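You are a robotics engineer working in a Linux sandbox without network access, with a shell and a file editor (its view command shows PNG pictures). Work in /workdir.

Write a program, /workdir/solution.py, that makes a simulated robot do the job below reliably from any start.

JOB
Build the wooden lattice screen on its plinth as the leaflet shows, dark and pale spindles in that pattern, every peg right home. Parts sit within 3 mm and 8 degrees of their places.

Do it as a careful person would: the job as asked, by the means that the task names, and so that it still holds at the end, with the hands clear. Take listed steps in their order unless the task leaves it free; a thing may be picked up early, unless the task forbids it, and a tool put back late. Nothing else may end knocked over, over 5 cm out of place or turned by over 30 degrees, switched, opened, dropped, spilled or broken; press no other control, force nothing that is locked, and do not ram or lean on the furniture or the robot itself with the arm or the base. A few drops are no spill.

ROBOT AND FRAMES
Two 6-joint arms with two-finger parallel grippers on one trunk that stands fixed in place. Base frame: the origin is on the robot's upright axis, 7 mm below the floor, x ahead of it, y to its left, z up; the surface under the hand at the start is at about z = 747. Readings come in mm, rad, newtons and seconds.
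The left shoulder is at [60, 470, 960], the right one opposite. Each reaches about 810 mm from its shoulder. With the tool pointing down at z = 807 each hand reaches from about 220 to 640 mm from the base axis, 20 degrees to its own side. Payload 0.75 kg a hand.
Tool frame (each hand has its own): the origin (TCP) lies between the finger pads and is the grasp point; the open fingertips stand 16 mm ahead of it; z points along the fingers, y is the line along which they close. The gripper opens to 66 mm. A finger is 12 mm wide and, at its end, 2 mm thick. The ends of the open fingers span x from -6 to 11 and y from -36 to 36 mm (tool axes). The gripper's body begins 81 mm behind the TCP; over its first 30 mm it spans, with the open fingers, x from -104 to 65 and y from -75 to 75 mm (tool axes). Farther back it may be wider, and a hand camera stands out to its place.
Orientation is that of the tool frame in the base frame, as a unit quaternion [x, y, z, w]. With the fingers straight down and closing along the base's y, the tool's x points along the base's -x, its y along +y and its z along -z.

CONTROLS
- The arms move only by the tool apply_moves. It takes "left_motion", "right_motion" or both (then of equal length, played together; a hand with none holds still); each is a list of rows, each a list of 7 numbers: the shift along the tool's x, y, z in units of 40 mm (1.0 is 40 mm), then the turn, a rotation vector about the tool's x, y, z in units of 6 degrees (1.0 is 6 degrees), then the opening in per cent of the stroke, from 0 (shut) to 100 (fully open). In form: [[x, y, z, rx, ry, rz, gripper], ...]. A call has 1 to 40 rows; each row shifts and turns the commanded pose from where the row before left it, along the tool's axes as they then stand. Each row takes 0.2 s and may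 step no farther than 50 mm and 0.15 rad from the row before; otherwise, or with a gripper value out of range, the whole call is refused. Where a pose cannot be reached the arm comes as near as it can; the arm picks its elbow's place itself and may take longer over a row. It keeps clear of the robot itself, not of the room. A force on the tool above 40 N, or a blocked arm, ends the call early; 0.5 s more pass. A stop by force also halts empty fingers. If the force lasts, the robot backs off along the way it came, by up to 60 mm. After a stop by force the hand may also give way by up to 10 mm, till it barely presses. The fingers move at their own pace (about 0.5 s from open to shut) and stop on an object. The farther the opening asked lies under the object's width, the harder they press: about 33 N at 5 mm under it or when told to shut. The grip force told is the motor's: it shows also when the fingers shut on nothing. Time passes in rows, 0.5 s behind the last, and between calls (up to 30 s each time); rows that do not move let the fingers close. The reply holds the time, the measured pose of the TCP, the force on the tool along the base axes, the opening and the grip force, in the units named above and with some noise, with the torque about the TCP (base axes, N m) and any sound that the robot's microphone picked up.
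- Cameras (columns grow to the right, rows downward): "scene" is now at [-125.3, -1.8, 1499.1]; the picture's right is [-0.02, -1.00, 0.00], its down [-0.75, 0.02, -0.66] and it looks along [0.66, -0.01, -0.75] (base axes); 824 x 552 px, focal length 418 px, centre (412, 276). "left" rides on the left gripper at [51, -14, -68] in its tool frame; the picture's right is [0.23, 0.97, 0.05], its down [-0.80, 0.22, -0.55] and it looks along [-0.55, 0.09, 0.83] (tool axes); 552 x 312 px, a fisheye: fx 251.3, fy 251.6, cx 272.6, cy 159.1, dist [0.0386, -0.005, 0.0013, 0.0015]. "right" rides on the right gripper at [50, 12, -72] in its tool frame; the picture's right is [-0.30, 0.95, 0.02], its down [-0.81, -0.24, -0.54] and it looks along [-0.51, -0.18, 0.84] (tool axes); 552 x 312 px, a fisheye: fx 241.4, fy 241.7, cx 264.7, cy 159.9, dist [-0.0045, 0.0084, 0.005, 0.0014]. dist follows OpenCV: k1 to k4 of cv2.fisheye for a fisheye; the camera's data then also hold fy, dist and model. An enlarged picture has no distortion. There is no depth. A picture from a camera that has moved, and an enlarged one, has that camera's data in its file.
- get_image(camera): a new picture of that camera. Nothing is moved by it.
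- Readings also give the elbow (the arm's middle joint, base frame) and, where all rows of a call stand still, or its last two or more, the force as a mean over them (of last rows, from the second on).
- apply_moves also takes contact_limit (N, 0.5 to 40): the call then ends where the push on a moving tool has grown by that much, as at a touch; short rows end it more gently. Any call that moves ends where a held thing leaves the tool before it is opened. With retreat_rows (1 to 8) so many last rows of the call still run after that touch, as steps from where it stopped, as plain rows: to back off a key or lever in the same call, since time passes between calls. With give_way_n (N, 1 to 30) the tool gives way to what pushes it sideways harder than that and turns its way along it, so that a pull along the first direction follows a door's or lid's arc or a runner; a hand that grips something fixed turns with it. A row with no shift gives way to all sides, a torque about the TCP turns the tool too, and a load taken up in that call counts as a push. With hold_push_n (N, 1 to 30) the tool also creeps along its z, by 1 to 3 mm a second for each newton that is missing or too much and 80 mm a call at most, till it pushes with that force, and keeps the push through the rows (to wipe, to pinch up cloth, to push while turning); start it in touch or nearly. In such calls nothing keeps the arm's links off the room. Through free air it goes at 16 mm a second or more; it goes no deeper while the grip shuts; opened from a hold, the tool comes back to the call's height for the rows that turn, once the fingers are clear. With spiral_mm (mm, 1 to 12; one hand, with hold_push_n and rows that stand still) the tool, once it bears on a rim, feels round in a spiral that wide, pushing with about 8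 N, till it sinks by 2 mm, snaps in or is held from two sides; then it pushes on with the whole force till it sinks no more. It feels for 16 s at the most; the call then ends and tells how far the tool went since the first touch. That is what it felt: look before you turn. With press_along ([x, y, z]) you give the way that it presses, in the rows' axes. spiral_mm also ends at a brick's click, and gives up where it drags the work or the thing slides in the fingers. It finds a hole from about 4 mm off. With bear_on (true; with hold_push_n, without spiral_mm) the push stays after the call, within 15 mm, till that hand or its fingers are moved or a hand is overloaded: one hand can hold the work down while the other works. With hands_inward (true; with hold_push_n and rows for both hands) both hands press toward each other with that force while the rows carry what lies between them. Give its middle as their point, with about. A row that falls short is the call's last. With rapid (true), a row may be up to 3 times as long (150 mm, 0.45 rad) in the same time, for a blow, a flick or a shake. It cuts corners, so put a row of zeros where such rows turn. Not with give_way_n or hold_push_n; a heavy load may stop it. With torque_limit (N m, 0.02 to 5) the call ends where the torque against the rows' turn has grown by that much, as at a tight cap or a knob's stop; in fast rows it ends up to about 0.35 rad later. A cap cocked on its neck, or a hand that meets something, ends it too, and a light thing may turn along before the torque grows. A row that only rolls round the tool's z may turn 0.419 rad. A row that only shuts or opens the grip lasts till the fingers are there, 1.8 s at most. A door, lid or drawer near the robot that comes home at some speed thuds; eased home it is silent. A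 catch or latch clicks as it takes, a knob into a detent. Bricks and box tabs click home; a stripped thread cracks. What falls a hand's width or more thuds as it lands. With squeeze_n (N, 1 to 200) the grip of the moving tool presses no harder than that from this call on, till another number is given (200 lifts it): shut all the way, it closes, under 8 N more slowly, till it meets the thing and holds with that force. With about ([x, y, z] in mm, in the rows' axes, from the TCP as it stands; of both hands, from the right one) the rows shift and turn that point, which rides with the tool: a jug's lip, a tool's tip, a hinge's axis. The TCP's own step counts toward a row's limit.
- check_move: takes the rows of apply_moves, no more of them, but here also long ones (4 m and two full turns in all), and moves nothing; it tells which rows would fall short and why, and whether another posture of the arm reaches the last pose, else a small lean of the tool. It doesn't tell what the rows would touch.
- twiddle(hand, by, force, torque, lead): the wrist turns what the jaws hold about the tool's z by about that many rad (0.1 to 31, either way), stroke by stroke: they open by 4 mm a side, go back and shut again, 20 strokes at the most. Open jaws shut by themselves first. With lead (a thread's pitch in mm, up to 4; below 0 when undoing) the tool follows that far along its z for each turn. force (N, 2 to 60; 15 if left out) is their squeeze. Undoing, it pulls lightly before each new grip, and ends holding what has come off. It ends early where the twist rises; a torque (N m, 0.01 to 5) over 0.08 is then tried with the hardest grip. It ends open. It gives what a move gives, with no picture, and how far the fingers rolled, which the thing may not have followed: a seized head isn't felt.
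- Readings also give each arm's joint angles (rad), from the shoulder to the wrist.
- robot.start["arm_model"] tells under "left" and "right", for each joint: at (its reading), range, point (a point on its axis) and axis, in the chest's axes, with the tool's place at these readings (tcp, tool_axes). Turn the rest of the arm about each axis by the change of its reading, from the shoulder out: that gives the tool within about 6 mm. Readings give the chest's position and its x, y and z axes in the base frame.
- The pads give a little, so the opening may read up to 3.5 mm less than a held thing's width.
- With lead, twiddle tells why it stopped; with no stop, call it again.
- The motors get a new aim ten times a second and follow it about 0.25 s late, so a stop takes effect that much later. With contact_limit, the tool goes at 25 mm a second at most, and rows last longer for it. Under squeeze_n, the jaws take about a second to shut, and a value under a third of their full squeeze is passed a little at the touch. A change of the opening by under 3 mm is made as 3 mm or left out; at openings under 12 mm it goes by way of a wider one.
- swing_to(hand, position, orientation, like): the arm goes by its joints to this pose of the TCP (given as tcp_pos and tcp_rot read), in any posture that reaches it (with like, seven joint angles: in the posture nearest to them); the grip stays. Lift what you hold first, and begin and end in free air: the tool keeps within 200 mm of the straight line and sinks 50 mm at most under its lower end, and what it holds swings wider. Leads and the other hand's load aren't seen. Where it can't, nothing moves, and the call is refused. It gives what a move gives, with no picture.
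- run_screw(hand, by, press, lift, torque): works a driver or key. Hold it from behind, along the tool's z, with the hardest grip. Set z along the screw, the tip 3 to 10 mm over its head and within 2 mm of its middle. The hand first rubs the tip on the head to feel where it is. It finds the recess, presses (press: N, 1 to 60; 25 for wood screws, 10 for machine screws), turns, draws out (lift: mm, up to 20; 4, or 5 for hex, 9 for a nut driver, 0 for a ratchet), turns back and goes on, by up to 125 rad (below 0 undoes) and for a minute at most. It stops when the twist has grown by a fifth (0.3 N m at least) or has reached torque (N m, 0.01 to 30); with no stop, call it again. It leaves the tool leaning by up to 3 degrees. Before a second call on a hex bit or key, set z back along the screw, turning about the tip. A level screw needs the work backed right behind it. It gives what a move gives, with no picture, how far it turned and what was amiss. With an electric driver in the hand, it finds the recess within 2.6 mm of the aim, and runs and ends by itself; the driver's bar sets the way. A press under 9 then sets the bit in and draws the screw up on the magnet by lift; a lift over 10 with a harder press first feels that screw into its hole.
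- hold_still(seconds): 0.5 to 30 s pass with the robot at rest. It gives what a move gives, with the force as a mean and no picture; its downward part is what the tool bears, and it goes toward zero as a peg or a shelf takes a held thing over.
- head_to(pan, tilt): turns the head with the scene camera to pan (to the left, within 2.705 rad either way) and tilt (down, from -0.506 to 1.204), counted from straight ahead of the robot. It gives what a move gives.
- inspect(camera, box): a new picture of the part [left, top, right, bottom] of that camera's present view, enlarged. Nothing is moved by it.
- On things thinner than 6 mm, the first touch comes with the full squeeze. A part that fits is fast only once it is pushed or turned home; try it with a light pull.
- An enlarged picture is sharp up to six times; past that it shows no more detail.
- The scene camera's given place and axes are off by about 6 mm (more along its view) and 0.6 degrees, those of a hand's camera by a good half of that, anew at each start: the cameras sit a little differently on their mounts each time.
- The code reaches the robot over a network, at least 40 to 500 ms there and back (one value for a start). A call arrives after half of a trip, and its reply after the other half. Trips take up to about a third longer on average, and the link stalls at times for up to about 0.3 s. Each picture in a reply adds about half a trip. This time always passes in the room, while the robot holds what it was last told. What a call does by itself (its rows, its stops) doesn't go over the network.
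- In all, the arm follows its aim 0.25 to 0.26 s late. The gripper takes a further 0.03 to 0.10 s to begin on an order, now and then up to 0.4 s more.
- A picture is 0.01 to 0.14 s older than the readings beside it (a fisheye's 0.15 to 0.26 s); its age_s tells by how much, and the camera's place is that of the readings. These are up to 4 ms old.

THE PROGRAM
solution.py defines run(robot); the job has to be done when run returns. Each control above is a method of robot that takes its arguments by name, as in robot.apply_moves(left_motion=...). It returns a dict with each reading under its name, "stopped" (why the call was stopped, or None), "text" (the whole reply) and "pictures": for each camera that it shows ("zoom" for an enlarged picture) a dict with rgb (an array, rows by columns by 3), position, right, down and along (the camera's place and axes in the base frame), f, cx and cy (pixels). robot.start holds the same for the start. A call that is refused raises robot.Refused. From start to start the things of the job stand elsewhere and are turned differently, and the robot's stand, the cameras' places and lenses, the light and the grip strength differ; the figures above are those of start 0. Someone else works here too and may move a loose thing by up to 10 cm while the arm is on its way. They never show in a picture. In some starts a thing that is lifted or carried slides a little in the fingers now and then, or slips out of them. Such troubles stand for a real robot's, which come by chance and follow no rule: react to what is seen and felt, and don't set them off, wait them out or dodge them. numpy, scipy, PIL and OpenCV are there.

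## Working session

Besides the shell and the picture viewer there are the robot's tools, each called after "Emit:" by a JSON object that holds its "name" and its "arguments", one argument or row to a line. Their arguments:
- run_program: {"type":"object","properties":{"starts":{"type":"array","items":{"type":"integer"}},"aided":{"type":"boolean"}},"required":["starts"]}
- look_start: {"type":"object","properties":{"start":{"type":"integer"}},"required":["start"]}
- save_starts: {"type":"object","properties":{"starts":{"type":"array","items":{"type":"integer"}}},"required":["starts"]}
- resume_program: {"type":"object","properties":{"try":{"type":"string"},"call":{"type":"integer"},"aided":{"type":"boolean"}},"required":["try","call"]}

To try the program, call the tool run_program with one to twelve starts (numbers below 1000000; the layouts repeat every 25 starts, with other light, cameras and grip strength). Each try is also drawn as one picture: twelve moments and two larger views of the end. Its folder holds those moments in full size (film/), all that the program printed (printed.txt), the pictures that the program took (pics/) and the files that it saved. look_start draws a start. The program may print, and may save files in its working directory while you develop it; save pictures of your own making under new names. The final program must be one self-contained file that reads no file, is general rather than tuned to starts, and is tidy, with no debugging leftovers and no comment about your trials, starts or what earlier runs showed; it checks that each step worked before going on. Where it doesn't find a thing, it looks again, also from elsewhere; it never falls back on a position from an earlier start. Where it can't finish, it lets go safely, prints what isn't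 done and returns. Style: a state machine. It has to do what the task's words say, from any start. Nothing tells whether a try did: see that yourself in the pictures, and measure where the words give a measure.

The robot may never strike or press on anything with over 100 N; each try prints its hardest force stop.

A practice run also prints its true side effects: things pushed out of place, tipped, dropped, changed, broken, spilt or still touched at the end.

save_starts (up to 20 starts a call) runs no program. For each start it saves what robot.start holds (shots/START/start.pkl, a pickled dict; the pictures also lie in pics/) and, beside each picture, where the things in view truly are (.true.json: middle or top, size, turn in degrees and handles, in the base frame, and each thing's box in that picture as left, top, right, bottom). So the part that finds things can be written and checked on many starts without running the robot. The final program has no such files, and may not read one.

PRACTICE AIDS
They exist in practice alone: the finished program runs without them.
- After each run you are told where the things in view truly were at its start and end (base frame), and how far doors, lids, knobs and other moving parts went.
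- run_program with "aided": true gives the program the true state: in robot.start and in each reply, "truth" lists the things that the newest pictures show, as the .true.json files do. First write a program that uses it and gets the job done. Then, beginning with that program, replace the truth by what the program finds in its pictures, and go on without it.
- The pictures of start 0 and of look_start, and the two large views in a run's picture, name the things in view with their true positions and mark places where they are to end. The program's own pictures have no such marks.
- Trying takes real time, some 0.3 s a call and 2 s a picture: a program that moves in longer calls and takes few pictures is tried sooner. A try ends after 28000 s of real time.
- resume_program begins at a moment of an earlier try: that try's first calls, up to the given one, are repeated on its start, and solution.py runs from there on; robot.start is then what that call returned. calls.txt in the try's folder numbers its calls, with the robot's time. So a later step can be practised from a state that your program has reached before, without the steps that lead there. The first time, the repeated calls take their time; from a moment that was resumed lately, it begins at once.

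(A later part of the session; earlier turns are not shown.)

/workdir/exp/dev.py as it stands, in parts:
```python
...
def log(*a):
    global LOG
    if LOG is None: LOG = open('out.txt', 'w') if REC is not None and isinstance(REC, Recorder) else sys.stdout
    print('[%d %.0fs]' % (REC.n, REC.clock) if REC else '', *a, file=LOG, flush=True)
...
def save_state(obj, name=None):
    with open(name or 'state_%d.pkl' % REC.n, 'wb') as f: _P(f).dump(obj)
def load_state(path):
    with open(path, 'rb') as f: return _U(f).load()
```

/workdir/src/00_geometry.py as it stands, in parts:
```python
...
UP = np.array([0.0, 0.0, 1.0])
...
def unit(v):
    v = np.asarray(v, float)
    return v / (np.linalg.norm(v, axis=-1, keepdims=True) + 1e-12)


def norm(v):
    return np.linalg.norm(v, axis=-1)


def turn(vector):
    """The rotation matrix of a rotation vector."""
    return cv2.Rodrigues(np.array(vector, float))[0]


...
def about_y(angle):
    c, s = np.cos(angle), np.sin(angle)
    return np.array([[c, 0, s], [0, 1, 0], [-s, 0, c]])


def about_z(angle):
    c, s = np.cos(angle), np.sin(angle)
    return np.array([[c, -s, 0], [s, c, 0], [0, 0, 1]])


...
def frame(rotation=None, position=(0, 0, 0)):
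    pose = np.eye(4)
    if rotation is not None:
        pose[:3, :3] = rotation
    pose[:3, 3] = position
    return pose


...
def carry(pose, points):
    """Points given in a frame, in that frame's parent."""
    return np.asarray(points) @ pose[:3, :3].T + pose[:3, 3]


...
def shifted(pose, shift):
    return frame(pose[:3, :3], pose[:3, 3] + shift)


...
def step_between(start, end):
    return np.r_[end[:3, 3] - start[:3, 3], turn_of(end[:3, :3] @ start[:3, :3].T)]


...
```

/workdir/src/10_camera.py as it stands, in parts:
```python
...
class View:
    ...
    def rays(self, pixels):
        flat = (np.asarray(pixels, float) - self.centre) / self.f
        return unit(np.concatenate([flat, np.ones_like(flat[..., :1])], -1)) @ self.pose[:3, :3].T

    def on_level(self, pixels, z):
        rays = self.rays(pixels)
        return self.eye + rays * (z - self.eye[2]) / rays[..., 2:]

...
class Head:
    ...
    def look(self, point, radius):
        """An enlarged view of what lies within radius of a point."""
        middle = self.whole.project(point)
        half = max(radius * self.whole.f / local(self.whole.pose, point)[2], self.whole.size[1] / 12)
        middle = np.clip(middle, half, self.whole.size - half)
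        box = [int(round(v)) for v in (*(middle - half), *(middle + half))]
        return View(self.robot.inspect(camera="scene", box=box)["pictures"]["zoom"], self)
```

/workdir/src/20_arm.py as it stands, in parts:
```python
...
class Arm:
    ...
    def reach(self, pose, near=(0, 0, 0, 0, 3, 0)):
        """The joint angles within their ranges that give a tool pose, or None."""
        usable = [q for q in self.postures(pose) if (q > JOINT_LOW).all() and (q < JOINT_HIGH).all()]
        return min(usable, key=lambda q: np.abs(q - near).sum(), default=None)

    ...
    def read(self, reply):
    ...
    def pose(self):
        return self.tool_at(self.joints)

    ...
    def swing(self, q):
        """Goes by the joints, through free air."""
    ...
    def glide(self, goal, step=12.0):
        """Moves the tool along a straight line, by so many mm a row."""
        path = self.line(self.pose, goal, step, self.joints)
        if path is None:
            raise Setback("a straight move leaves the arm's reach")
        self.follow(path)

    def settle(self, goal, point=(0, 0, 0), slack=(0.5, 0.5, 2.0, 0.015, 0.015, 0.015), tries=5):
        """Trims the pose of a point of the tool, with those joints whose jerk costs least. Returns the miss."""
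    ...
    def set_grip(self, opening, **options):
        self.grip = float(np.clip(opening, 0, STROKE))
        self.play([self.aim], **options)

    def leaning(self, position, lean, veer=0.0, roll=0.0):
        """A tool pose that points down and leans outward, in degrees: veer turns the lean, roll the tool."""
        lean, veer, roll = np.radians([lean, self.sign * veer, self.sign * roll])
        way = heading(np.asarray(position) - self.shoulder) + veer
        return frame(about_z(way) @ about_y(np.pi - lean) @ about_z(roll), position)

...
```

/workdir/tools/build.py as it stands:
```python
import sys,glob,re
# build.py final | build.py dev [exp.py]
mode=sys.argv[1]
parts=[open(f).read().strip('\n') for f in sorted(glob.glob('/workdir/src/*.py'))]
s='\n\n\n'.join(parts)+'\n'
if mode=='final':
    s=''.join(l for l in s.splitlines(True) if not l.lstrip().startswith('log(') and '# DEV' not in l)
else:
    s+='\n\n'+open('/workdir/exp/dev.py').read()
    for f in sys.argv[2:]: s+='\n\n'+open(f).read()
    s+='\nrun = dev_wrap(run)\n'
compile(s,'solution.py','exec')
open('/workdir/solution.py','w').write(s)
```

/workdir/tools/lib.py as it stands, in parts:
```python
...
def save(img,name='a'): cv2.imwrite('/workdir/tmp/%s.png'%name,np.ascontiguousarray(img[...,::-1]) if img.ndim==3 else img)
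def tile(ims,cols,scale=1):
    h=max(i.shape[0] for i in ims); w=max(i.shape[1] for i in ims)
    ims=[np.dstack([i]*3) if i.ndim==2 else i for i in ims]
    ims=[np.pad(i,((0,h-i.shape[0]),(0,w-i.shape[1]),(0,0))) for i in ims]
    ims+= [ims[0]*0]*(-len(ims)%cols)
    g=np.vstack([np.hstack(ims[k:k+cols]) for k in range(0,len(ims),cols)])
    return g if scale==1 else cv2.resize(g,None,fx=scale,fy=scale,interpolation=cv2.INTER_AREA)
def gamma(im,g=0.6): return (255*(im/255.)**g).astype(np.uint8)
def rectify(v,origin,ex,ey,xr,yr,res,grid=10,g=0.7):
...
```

View /workdir/tmp/a.png

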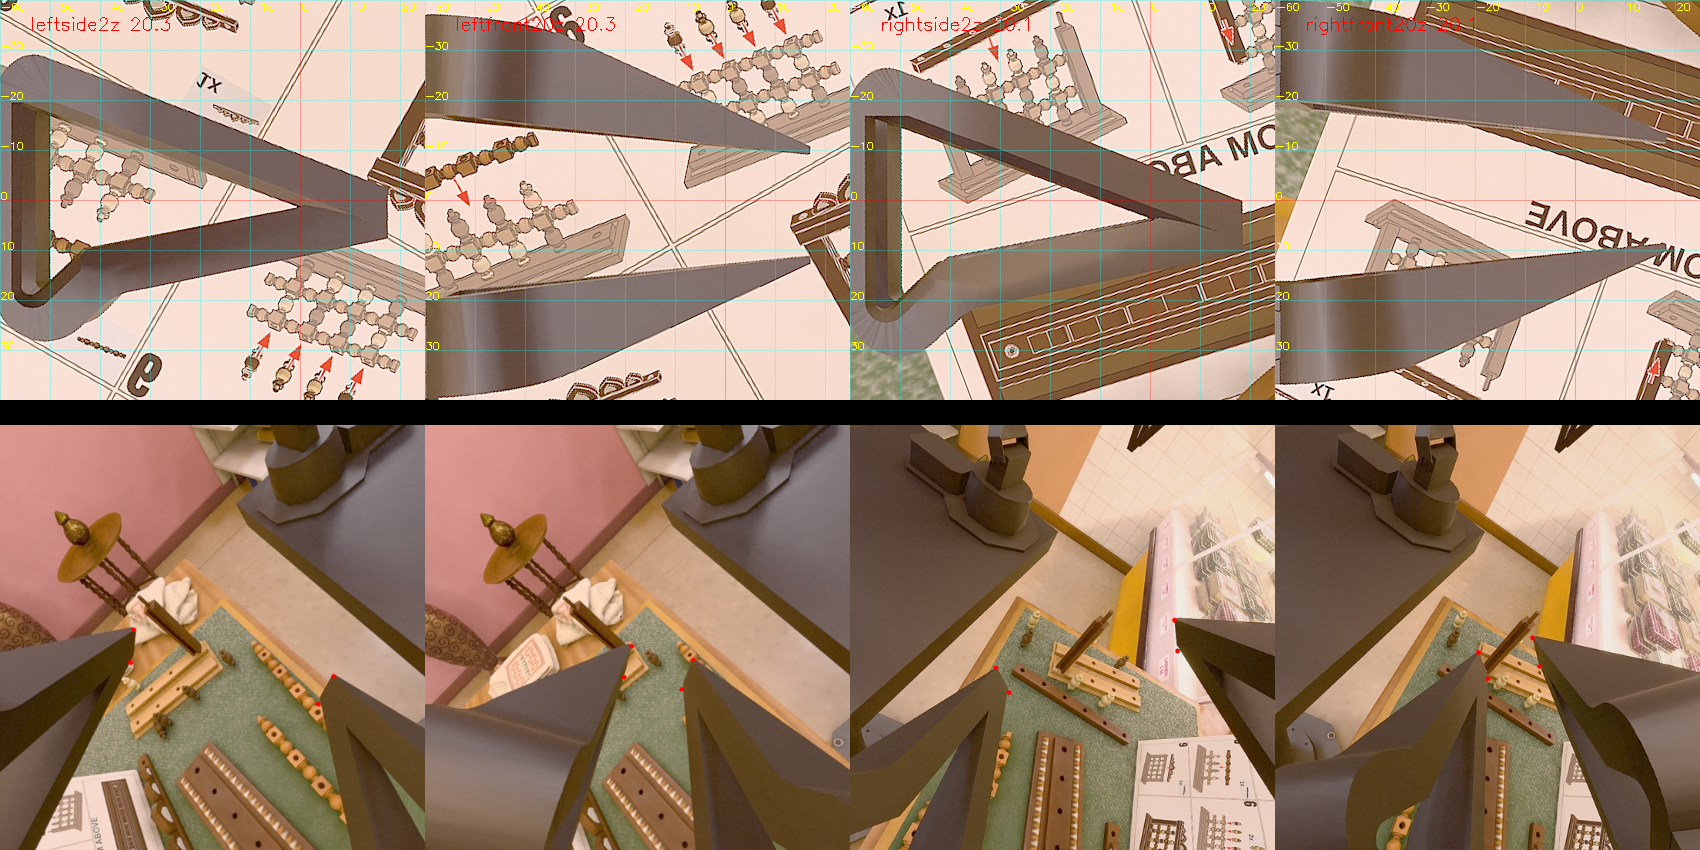

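View /workdir/tmp/b.png

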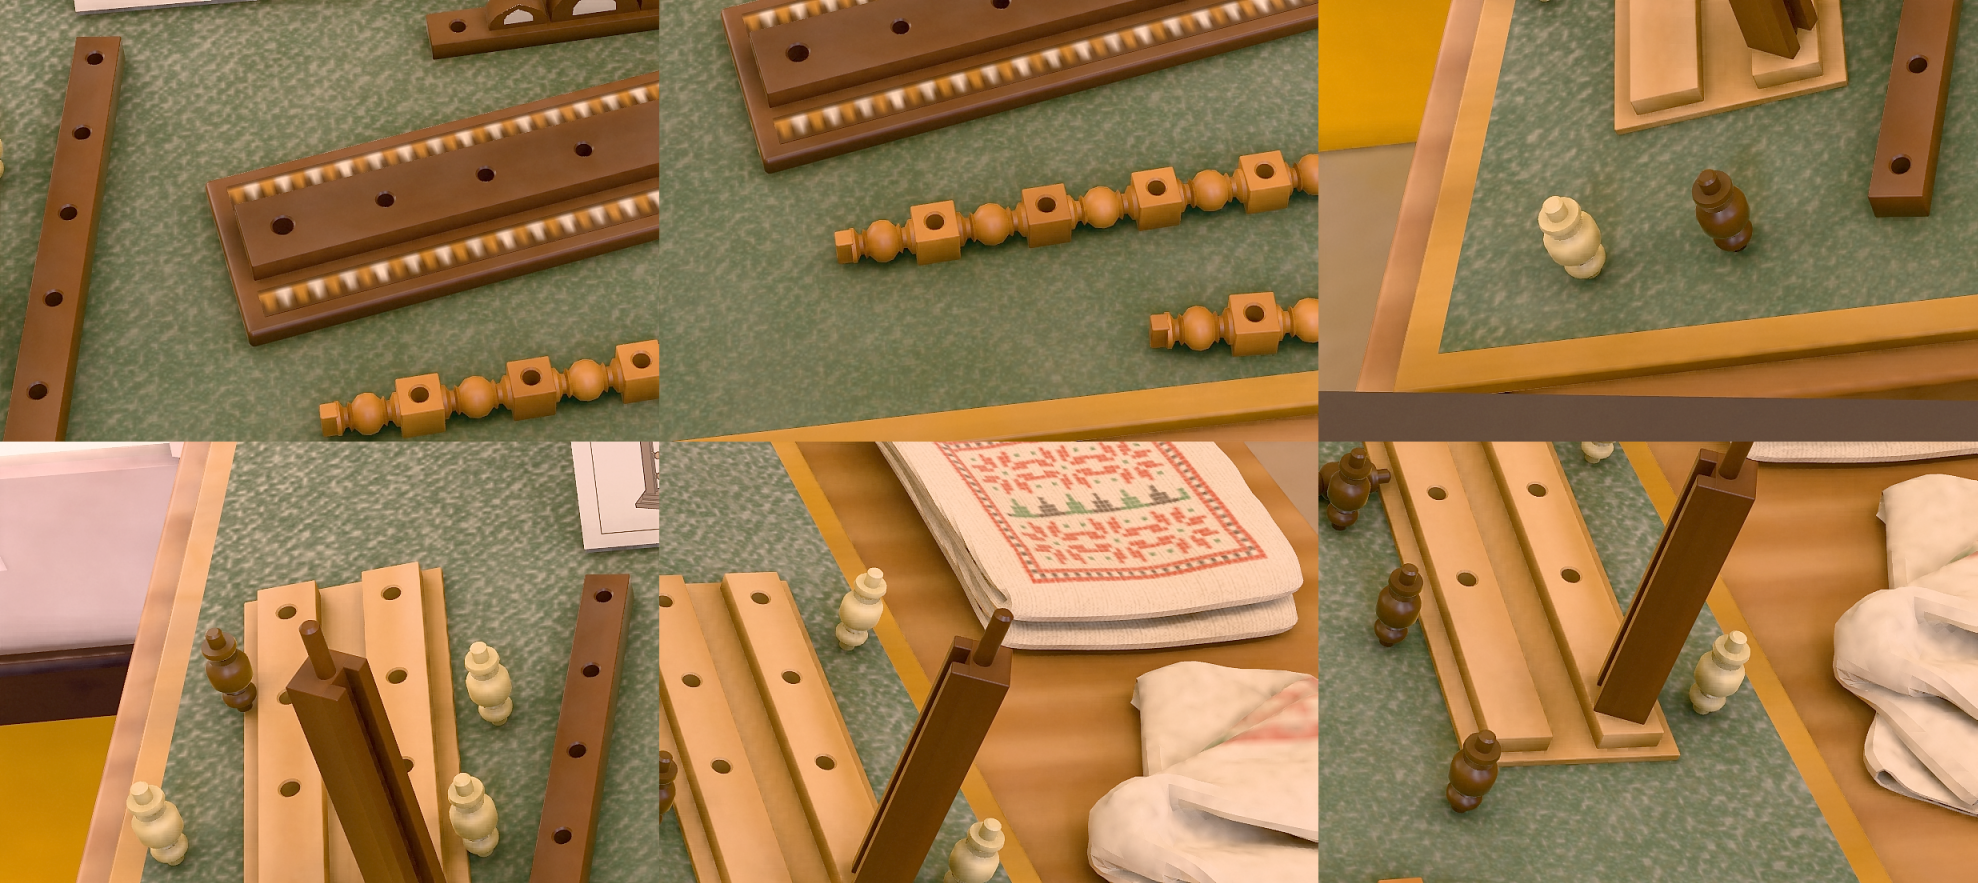

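```bash
cd /workdir
sed -n 60,70p runs/009_start0/calls.txt | cut -c1-200
cat > tools/b1.py <<'EOF'
exec(open('/workdir/tools/lib.py').read())
V=load_state('/workdir/runs/009_start0/views.pkl')
z=755.1
R=about_z(np.radians(-71))
ims=[rectify(V[k],np.array([482,-7,z+23]),R[:,0],-R[:,1],xr,(-60,60),0.2,10) for k,xr in (('pl1',(-165,-50)),('pl2',(-57,58)),('pl3',(50,165)))]
R=about_z(np.radians(-79))
ims+=[rectify(V[k],np.array([369,-30,z+19]),R[:,0],-R[:,1],xr,(-30,30),0.2,10) for k,xr in (('bar1',(-165,-50)),('bar1',(-57,58)),('bar2',(50,165)))]
save(tile(ims,3))
EOF
python3 tools/b1.py
```

```text
60 72.1 s inspect
61 74.2 s swing_to
62 75.3 s hold_still
63 75.4 s inspect
64 77.4 s swing_to
65 79.0 s swing_to
66 82.4 s inspect
67 82.6 s inspect
68 82.9 s inspect
69 83.1 s inspect
70 83.3 s inspect
```

View /workdir/tmp/a.png

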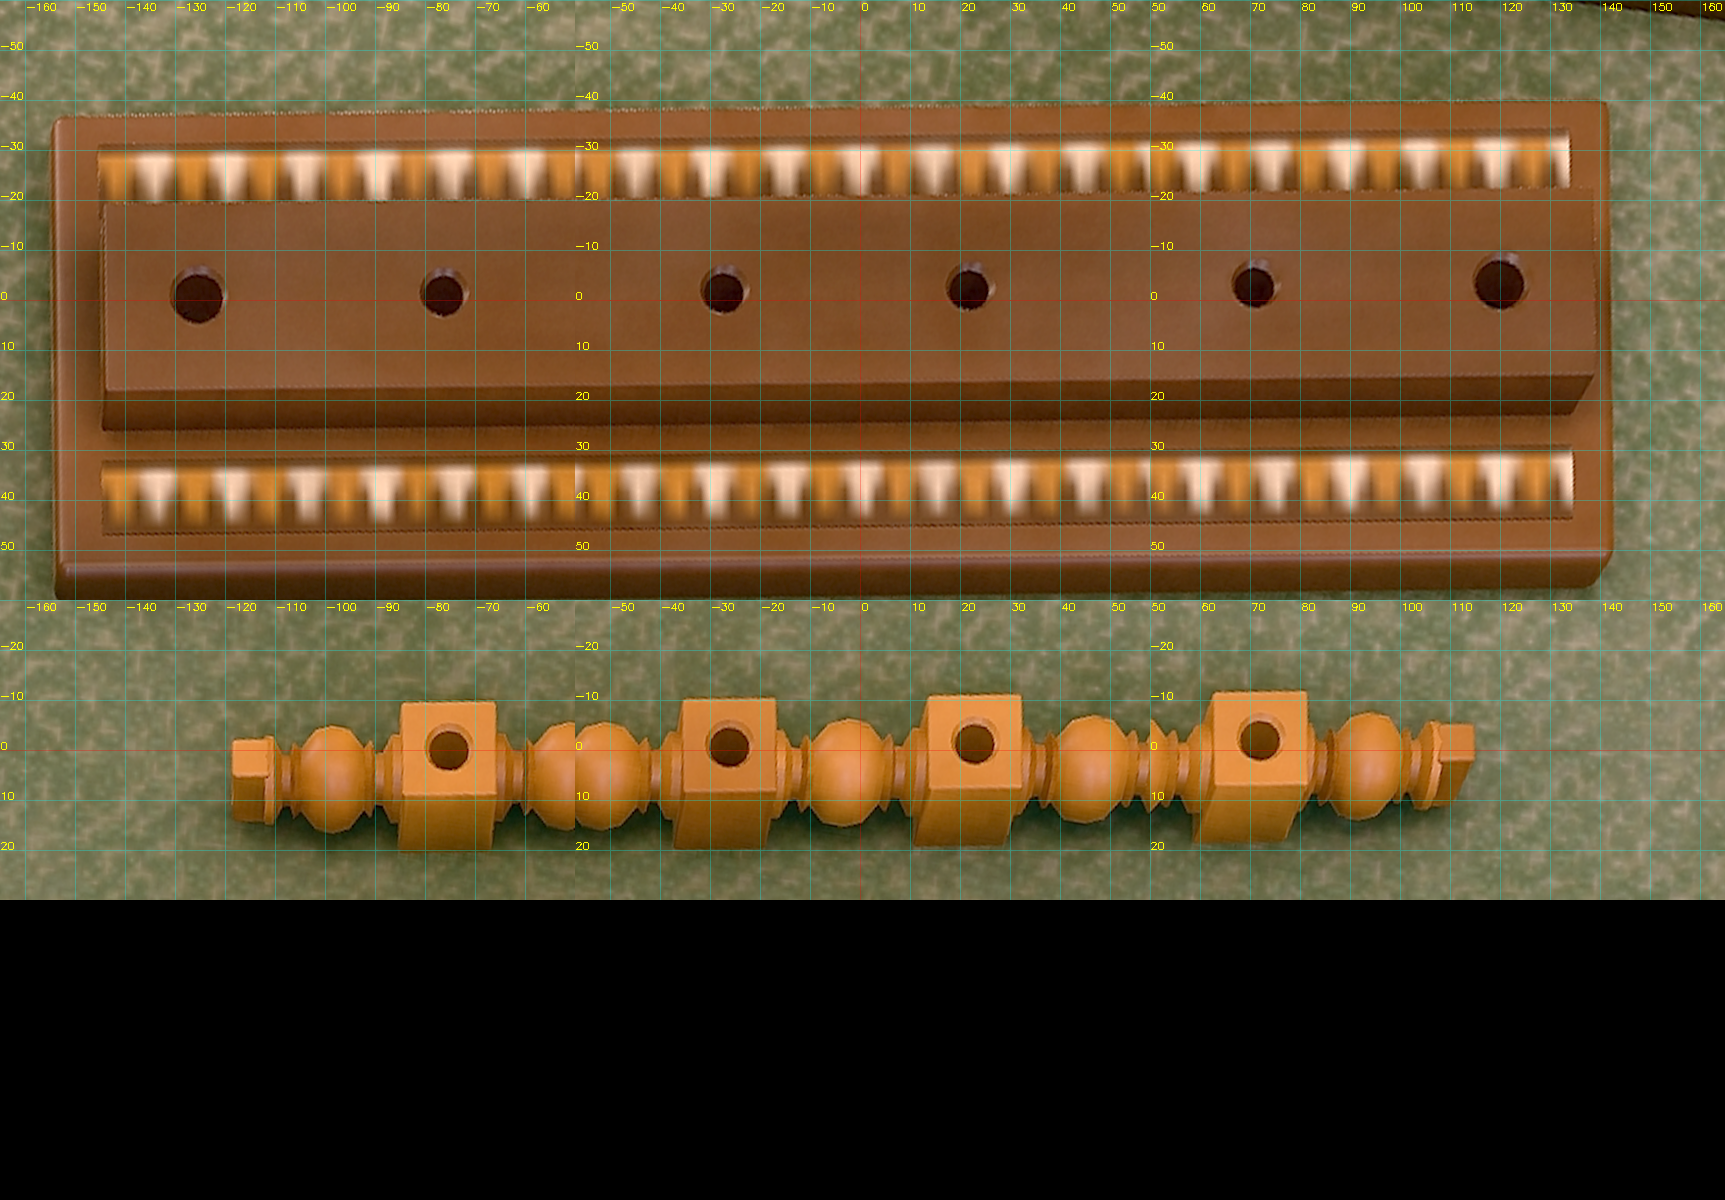

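```bash
cd /workdir && cat > exp/e3.py <<'EOF'
def run(robot):
    head,arms,mat=load_state('/workdir/runs/009_start0/state_65.pkl'); L,R=arms
    V0=load_state('/workdir/runs/009_start0/views.pkl'); V={}
    top=V0['sp'].on_level([298.75,255],mat.z+55); log(top)
    belly=top-[0,0,25]
    a=L
    G=a.leaning(belly,25,veer=0)@frame(position=(-3,0,-6))
    P=G@frame(position=(0,0,-60))
    a.swing(a.reach(shifted(P,[0,0,150]))); a.set_grip(40); a.glide(P,20)
    V['pre']=a.look(belly,50); V['pre'].tool=a.pose
    a.glide(G,8); log('miss',step_between(a.pose,G)*[1,1,1,57,57,57]); n=robot.n
    log(a.settle(G,slack=(1,1,1,.02,.02,.02))*[1,1,1,57,57,57],robot.n-n)
    V['at']=a.look(belly,50); V['at'].tool=a.pose
    tr=lambda: log([t for t in robot.truth if 'pale' in t['name'] and norm(np.array(t['centre'])-a.pose[:3,3])<40])
    tr()
    a.set_grip(0); log(a.report)
    V['held']=a.look(belly,50); V['held'].tool=a.pose; tr()
    a.glide(shifted(a.pose,[0,0,200]),20)
    V['lift']=a.look(carry(a.pose,[0,0,10]),50); V['lift'].tool=a.pose; tr()
    save_state((head,arms,mat)); log('saved')
    ax=G[:3,:3].T@UP
    eye=head.whole.eye
    p=np.array([200,60,1230.]); d=unit(p-eye)
    for k,rr in enumerate((0,50,90)):
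        zt=unit(np.cross(d,[1,0,0.])); zt=zt*np.sign(zt[1])*a.sign
        x=-d; y=np.cross(zt,x)
        T=frame(turn(zt*np.radians(rr))@np.c_[x,y,zt]@about_y(np.radians(-25)),p)
        q=a.reach(T); log(q,(T[:3,:3]@ax)@d)
        if q is None: continue
        a.swing(q); a.read(robot.hold_still(seconds=0.5))
        v=head.look(carry(a.pose,[0,0,10]),10); v.tool=a.pose; V['show%d'%k]=v
    V['end']=a.look(carry(a.pose,[0,0,10]),50); V['end'].tool=a.pose
    save_state(V,'views.pkl')
EOF
python3 tools/build.py dev exp/e_cal.py exp/e3.py
```

```text
(no output)
```

Emit:
{"name": "resume_program", "arguments": {
  "try": "009_start0",
  "call": 65,
  "aided": true
}}

```text
start 0: the program ran to its end; ended at 115 s after 23 calls; force stops 0; side effects: ls spindle1 is still touched; picture: runs/010_start0/film.png
truly, at the start (base frame, mm): screen plinth middle [482.0, -7.0, 768.0], turned -71.0 degrees; grooved stile middle [370.0, 269.0, 857.0], turned -106.0 degrees; grooved stile middle [433.0, -358.0, 857.0], turned 70.0 degrees; dark spindle middle [384.0, -278.0, 784.0], turned 18.0 degrees; pale spindle middle [264.0, 327.0, 784.0], turned -90.0 degrees; pale spindle middle [399.0, 386.0, 784.0], turned -135.0 degrees; dark spindle middle [575.0, -252.0, 767.0], turned 9.0 degrees; turned bar middle [319.0, -167.0, 766.0], turned 95.0 degrees; pale spindle middle [440.0, -401.0, 784.0], turned -112.0 degrees; dark spindle middle [277.0, 270.0, 784.0], turned 31.0 degrees; dark spindle middle [478.0, -262.0, 784.0], turned -96.0 degrees; pale spindle middle [483.0, 256.0, 784.0], turned 171.0 degrees; turned bar middle [369.0, -30.0, 766.0], turned -79.0 degrees; dark spindle middle [552.0, -251.0, 784.0], turned -52.0 degrees; pale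 spindle middle [406.0, 247.0, 784.0], turned -174.0 degrees; pale spindle middle [601.0, -390.0, 784.0], turned 99.0 degrees
truly, at the end (base frame, mm): screen plinth middle [482.0, -7.0, 768.0], turned -71.0 degrees; grooved stile middle [370.0, 269.0, 857.0], turned -106.0 degrees; grooved stile middle [433.0, -358.0, 857.0], turned 70.0 degrees; dark spindle middle [384.0, -278.0, 784.0], turned 18.0 degrees; pale spindle middle [203.0, 52.0, 1227.0], turned -122.0 degrees; pale spindle middle [399.0, 386.0, 784.0], turned -135.0 degrees; dark spindle middle [575.0, -252.0, 767.0], turned 9.0 degrees; turned bar middle [319.0, -167.0, 766.0], turned 95.0 degrees; pale spindle middle [440.0, -401.0, 784.0], turned -112.0 degrees; dark spindle middle [277.0, 270.0, 784.0], turned 31.0 degrees; dark spindle middle [478.0, -262.0, 784.0], turned -96.0 degrees; pale spindle middle [483.0, 256.0, 784.0], turned 171.0 degrees; turned bar middle [369.0, -30.0, 766.0], turned -79.0 degrees; dark spindle middle [552.0, -251.0, 784.0], turned -52.0 degrees; pale spindle middle [406.0, 247.0, 784.0], turned -174.0 degrees; pale spindle middle [601.0, -390.0, 784.0], turned 99.0 degrees
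```

```bash
cd /workdir && cat runs/010_start0/out.txt | cut -c1-400; cat > tools/b1.py <<'EOF'
exec(open('/workdir/tools/lib.py').read())
V=load_state('/workdir/runs/010_start0/views.pkl')
save(tile([gamma(v.rgb[:,136:688] if v.rgb.shape[1]>600 else v.rgb,.8) for k,v in V.items()],4,0.85))
EOF
python3 tools/b1.py
```

```text
[0 79s] [261.5  326.08 810.1 ]
[5 89s] miss [-1.79  1.   -0.78  0.16 -0.14  0.42]
[7 91s] [ 0.21  0.21 -0.05 -0.37 -0.57  0.57] 2
[8 91s] [{'name': 'pale spindle', 'centre': [264.0, 327.0, 784.0], 'size': [20.0, 20.0, 55.0], 'yaw': -90.0, 'tilt': 0, 'foot_top_z': [757.0, 812.0]}]
[9 93s] clock: 92.6
left_tcp_pos: [264.2, 328.1, 793.6]
left_tcp_rot: [0.296, 0.929, -0.067, 0.212]
left_ft_force: [0.9, -1.5, -2.5]
left_mean force: [1.49, -1.18, -3.21]
left_moment: [-0.21, -0.23, 0.05]
left_opening: 18.2
left_finger_force: 33.2
left_joint angles: [0.604, 0.026, 0.0, 2.794, -0.04, -0.127, 0.026]
left_elbow: [116.1, 431.9, 1258.2]
right_tcp_pos: [249.1, -470.7, 1110.4]
right_tcp_rot: [-0.001, 1.0, -0.001, 0.0]
right_ft_force: [4.0, -0.3, 2.3]
right_mean force: [4.13, -0.12, 2.45]
right_moment: [0.0, -0.27, 0.02]
right_opening: 65.9
right_finger_force: 0.0
right_joint angles: [-0.002, -0.543, 0.0, 1.904, -0.002, 1.782, -0.005]
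right_elbow: [-44.0, -470.0, 1248.0]
left joints allow a turn about the tool's z of: [0.524, -1.396]
chest position: [-0.1, 0.1, 960.2]
chest axes: [[1.0, 0.0, 0.0], [0.0, 1.0, 0.0], [0.0, 0.0, 1.0]]
head pan, tilt: [0.0, 0.82]
[10 93s] [{'name': 'pale spindle', 'centre': [262.0, 322.0, 785.0], 'size': [20.0, 20.0, 55.0], 'yaw': -89.0, 'tilt': 5, 'foot_top_z': [756.0, 813.0]}]
[12 101s] [{'name': 'pale spindle', 'centre': [263.0, 324.0, 979.0], 'size': [20.0, 20.0, 55.0], 'yaw': -89.0, 'tilt': 5, 'foot_top_z': [951.0, 1008.0]}]
[12 101s] saved
[12 101s] [ 1.27 -0.31  1.68 -0.09  0.71  2.26] 9.173205958891457e-17
[15 105s] [ 1.33 -0.4   1.97 -0.93  0.24  2.28] 6.588018619520204e-17
[18 108s] [ 1.2  -0.4   2.14 -0.3  -0.28  1.  ] -1.5482838429768326e-17
[19 108s] REFUSED swing_to it found no way there; nothing moved
[23 114s] real 49 s, cpu 1 s
```

View /workdir/tmp/a.png

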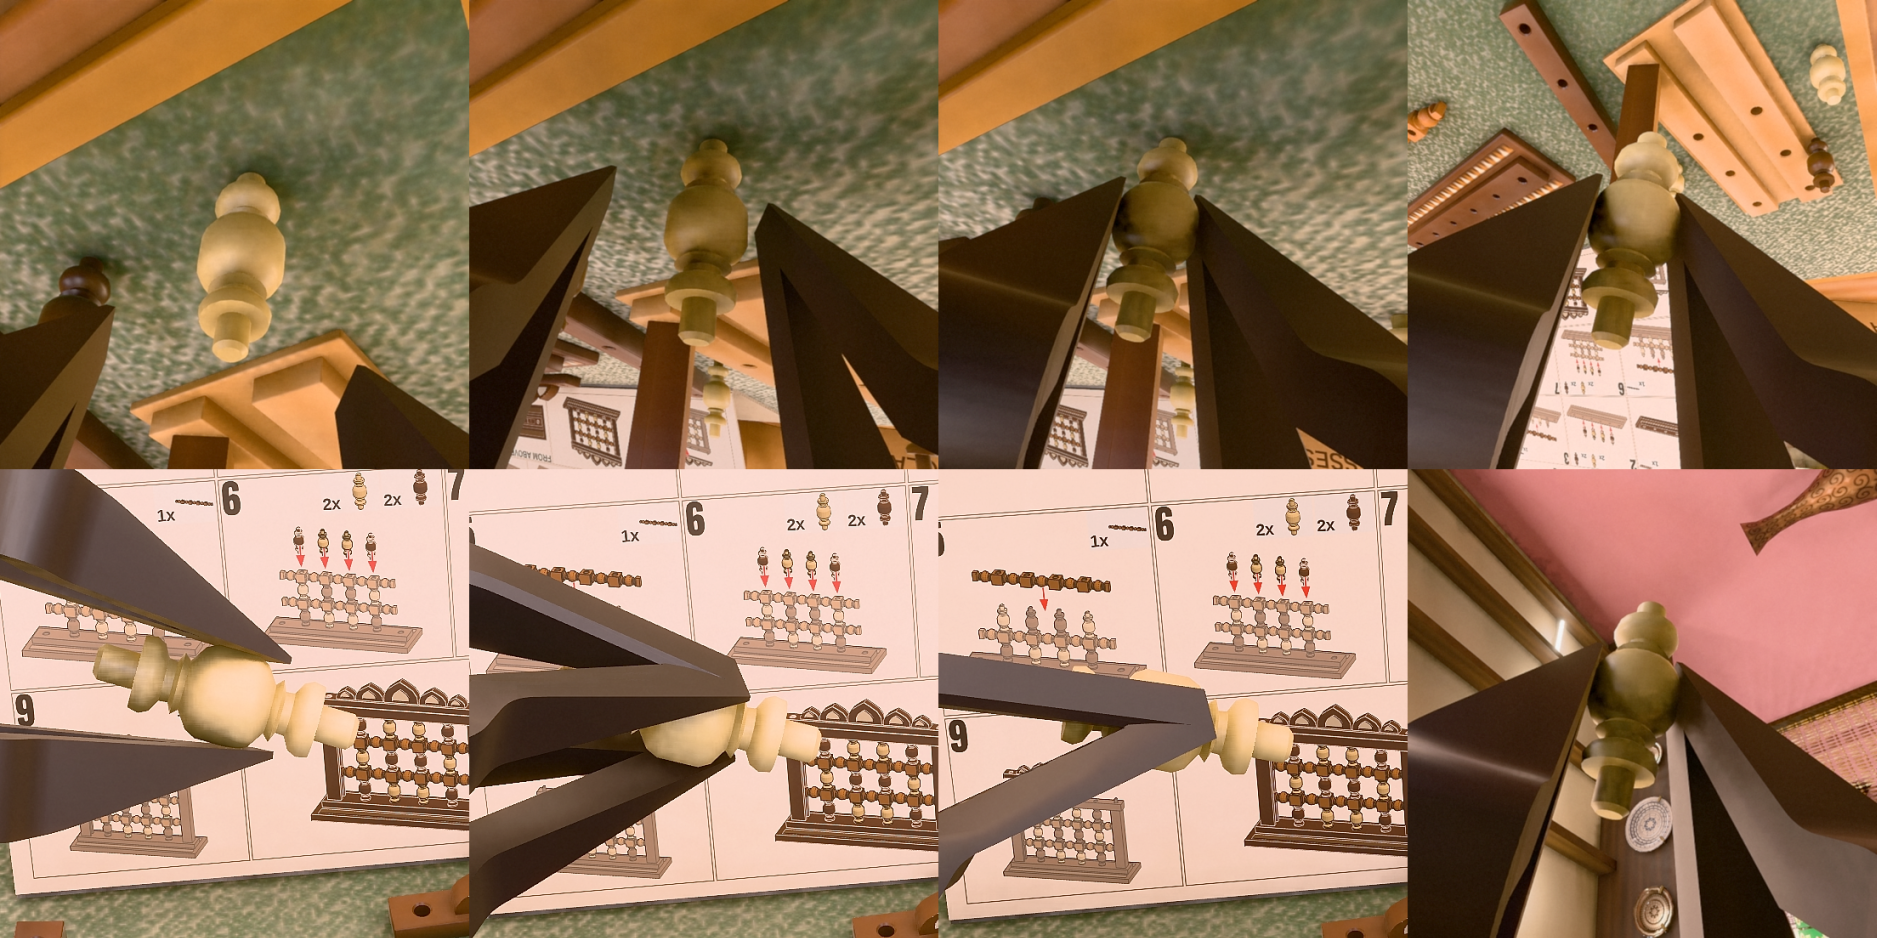

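```bash
cd /workdir && cat > tools/b1.py <<'EOF'
exec(open('/workdir/tools/lib.py').read())
V=load_state('/workdir/runs/010_start0/views.pkl')
v=V['show0']
a=np.array([96/.85+136,(662-469)/.85]); b=np.array([356/.85+136,(733-469)/.85])
d=norm(carry(v.tool,[3,0,6])-v.eye); print(d)
A,B=v.eye+v.rays(np.array([a,b]))*np.hypot(d,27); print(norm(A-B))
ex=unit(B-A); ey=np.cross(unit((A+B)/2-v.eye),ex)
save(rectify(v,(A+B)/2,ex,ey,(-31,31),(-13,13),0.035,1,1))
EOF
python3 tools/b1.py
```

```text
438.6038363742345
54.276378172222685
```

View /workdir/tmp/a.png

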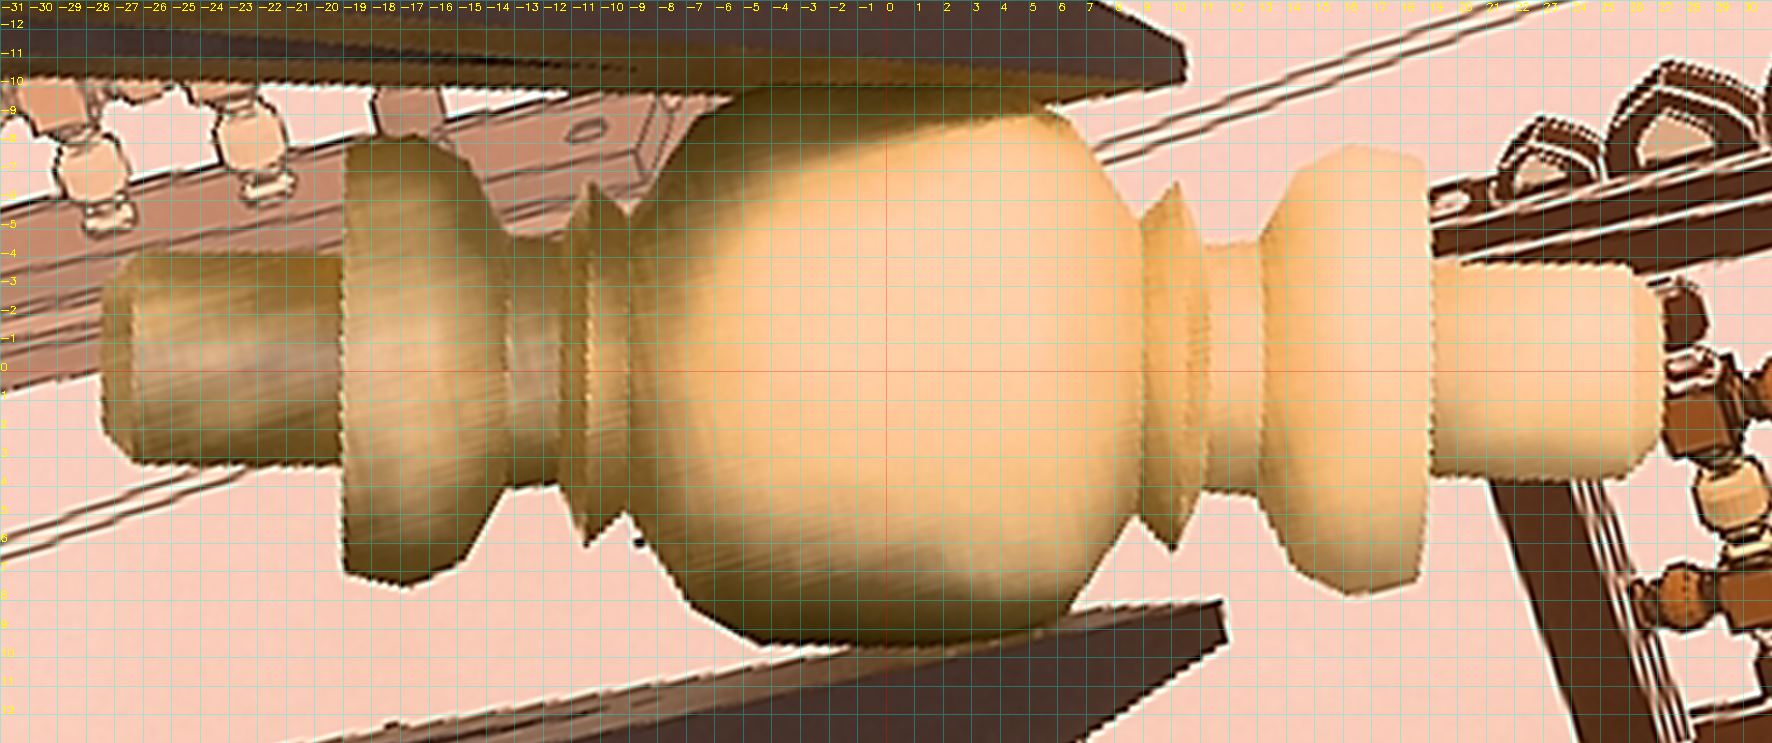

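```bash
cd /workdir
cat > tools/b1.py <<'EOF'
exec(open('/workdir/tools/lib.py').read())
V=load_state('/workdir/runs/009_start0/views.pkl')
z=755.1
ims=[]
R=about_z(np.radians(1.5))
ims+=[rectify(V[k],np.array([425,205,z+15]),R[:,0],-R[:,1],xr,(-35,35),0.2,10) for k,xr in (('rail1',(-165,-50)),('rail2',(-57,58)),('rail3',(50,165)))]
R=about_z(np.radians(-81))
ims+=[rectify(V[k],np.array([590,-85,z+10]),R[:,0],-R[:,1],xr,(-55,35),0.2,10) for k,xr in (('cr1',(-165,-50)),('cr1',(-57,58)),('cr2',(50,165)))]
R=about_z(np.radians(0))
ims+=[rectify(V[k],np.array([450,305,z+16]),R[:,0],-R[:,1],xr,(-60,60),0.2,10) for k,xr in (('st_bot',(-125,-10)),('st_top',(-10,105)))]
ims+=[rectify(V['st_top'],np.array([370,269,z+166]),R[:,0],-R[:,1],(-30,40),(-35,35),0.125,10)]
save(np.vstack([tile(ims[:3],3),tile(ims[3:6],3),tile(ims[6:],3)]))
EOF
python3 tools/b1.py
```

```text
(no output)
```

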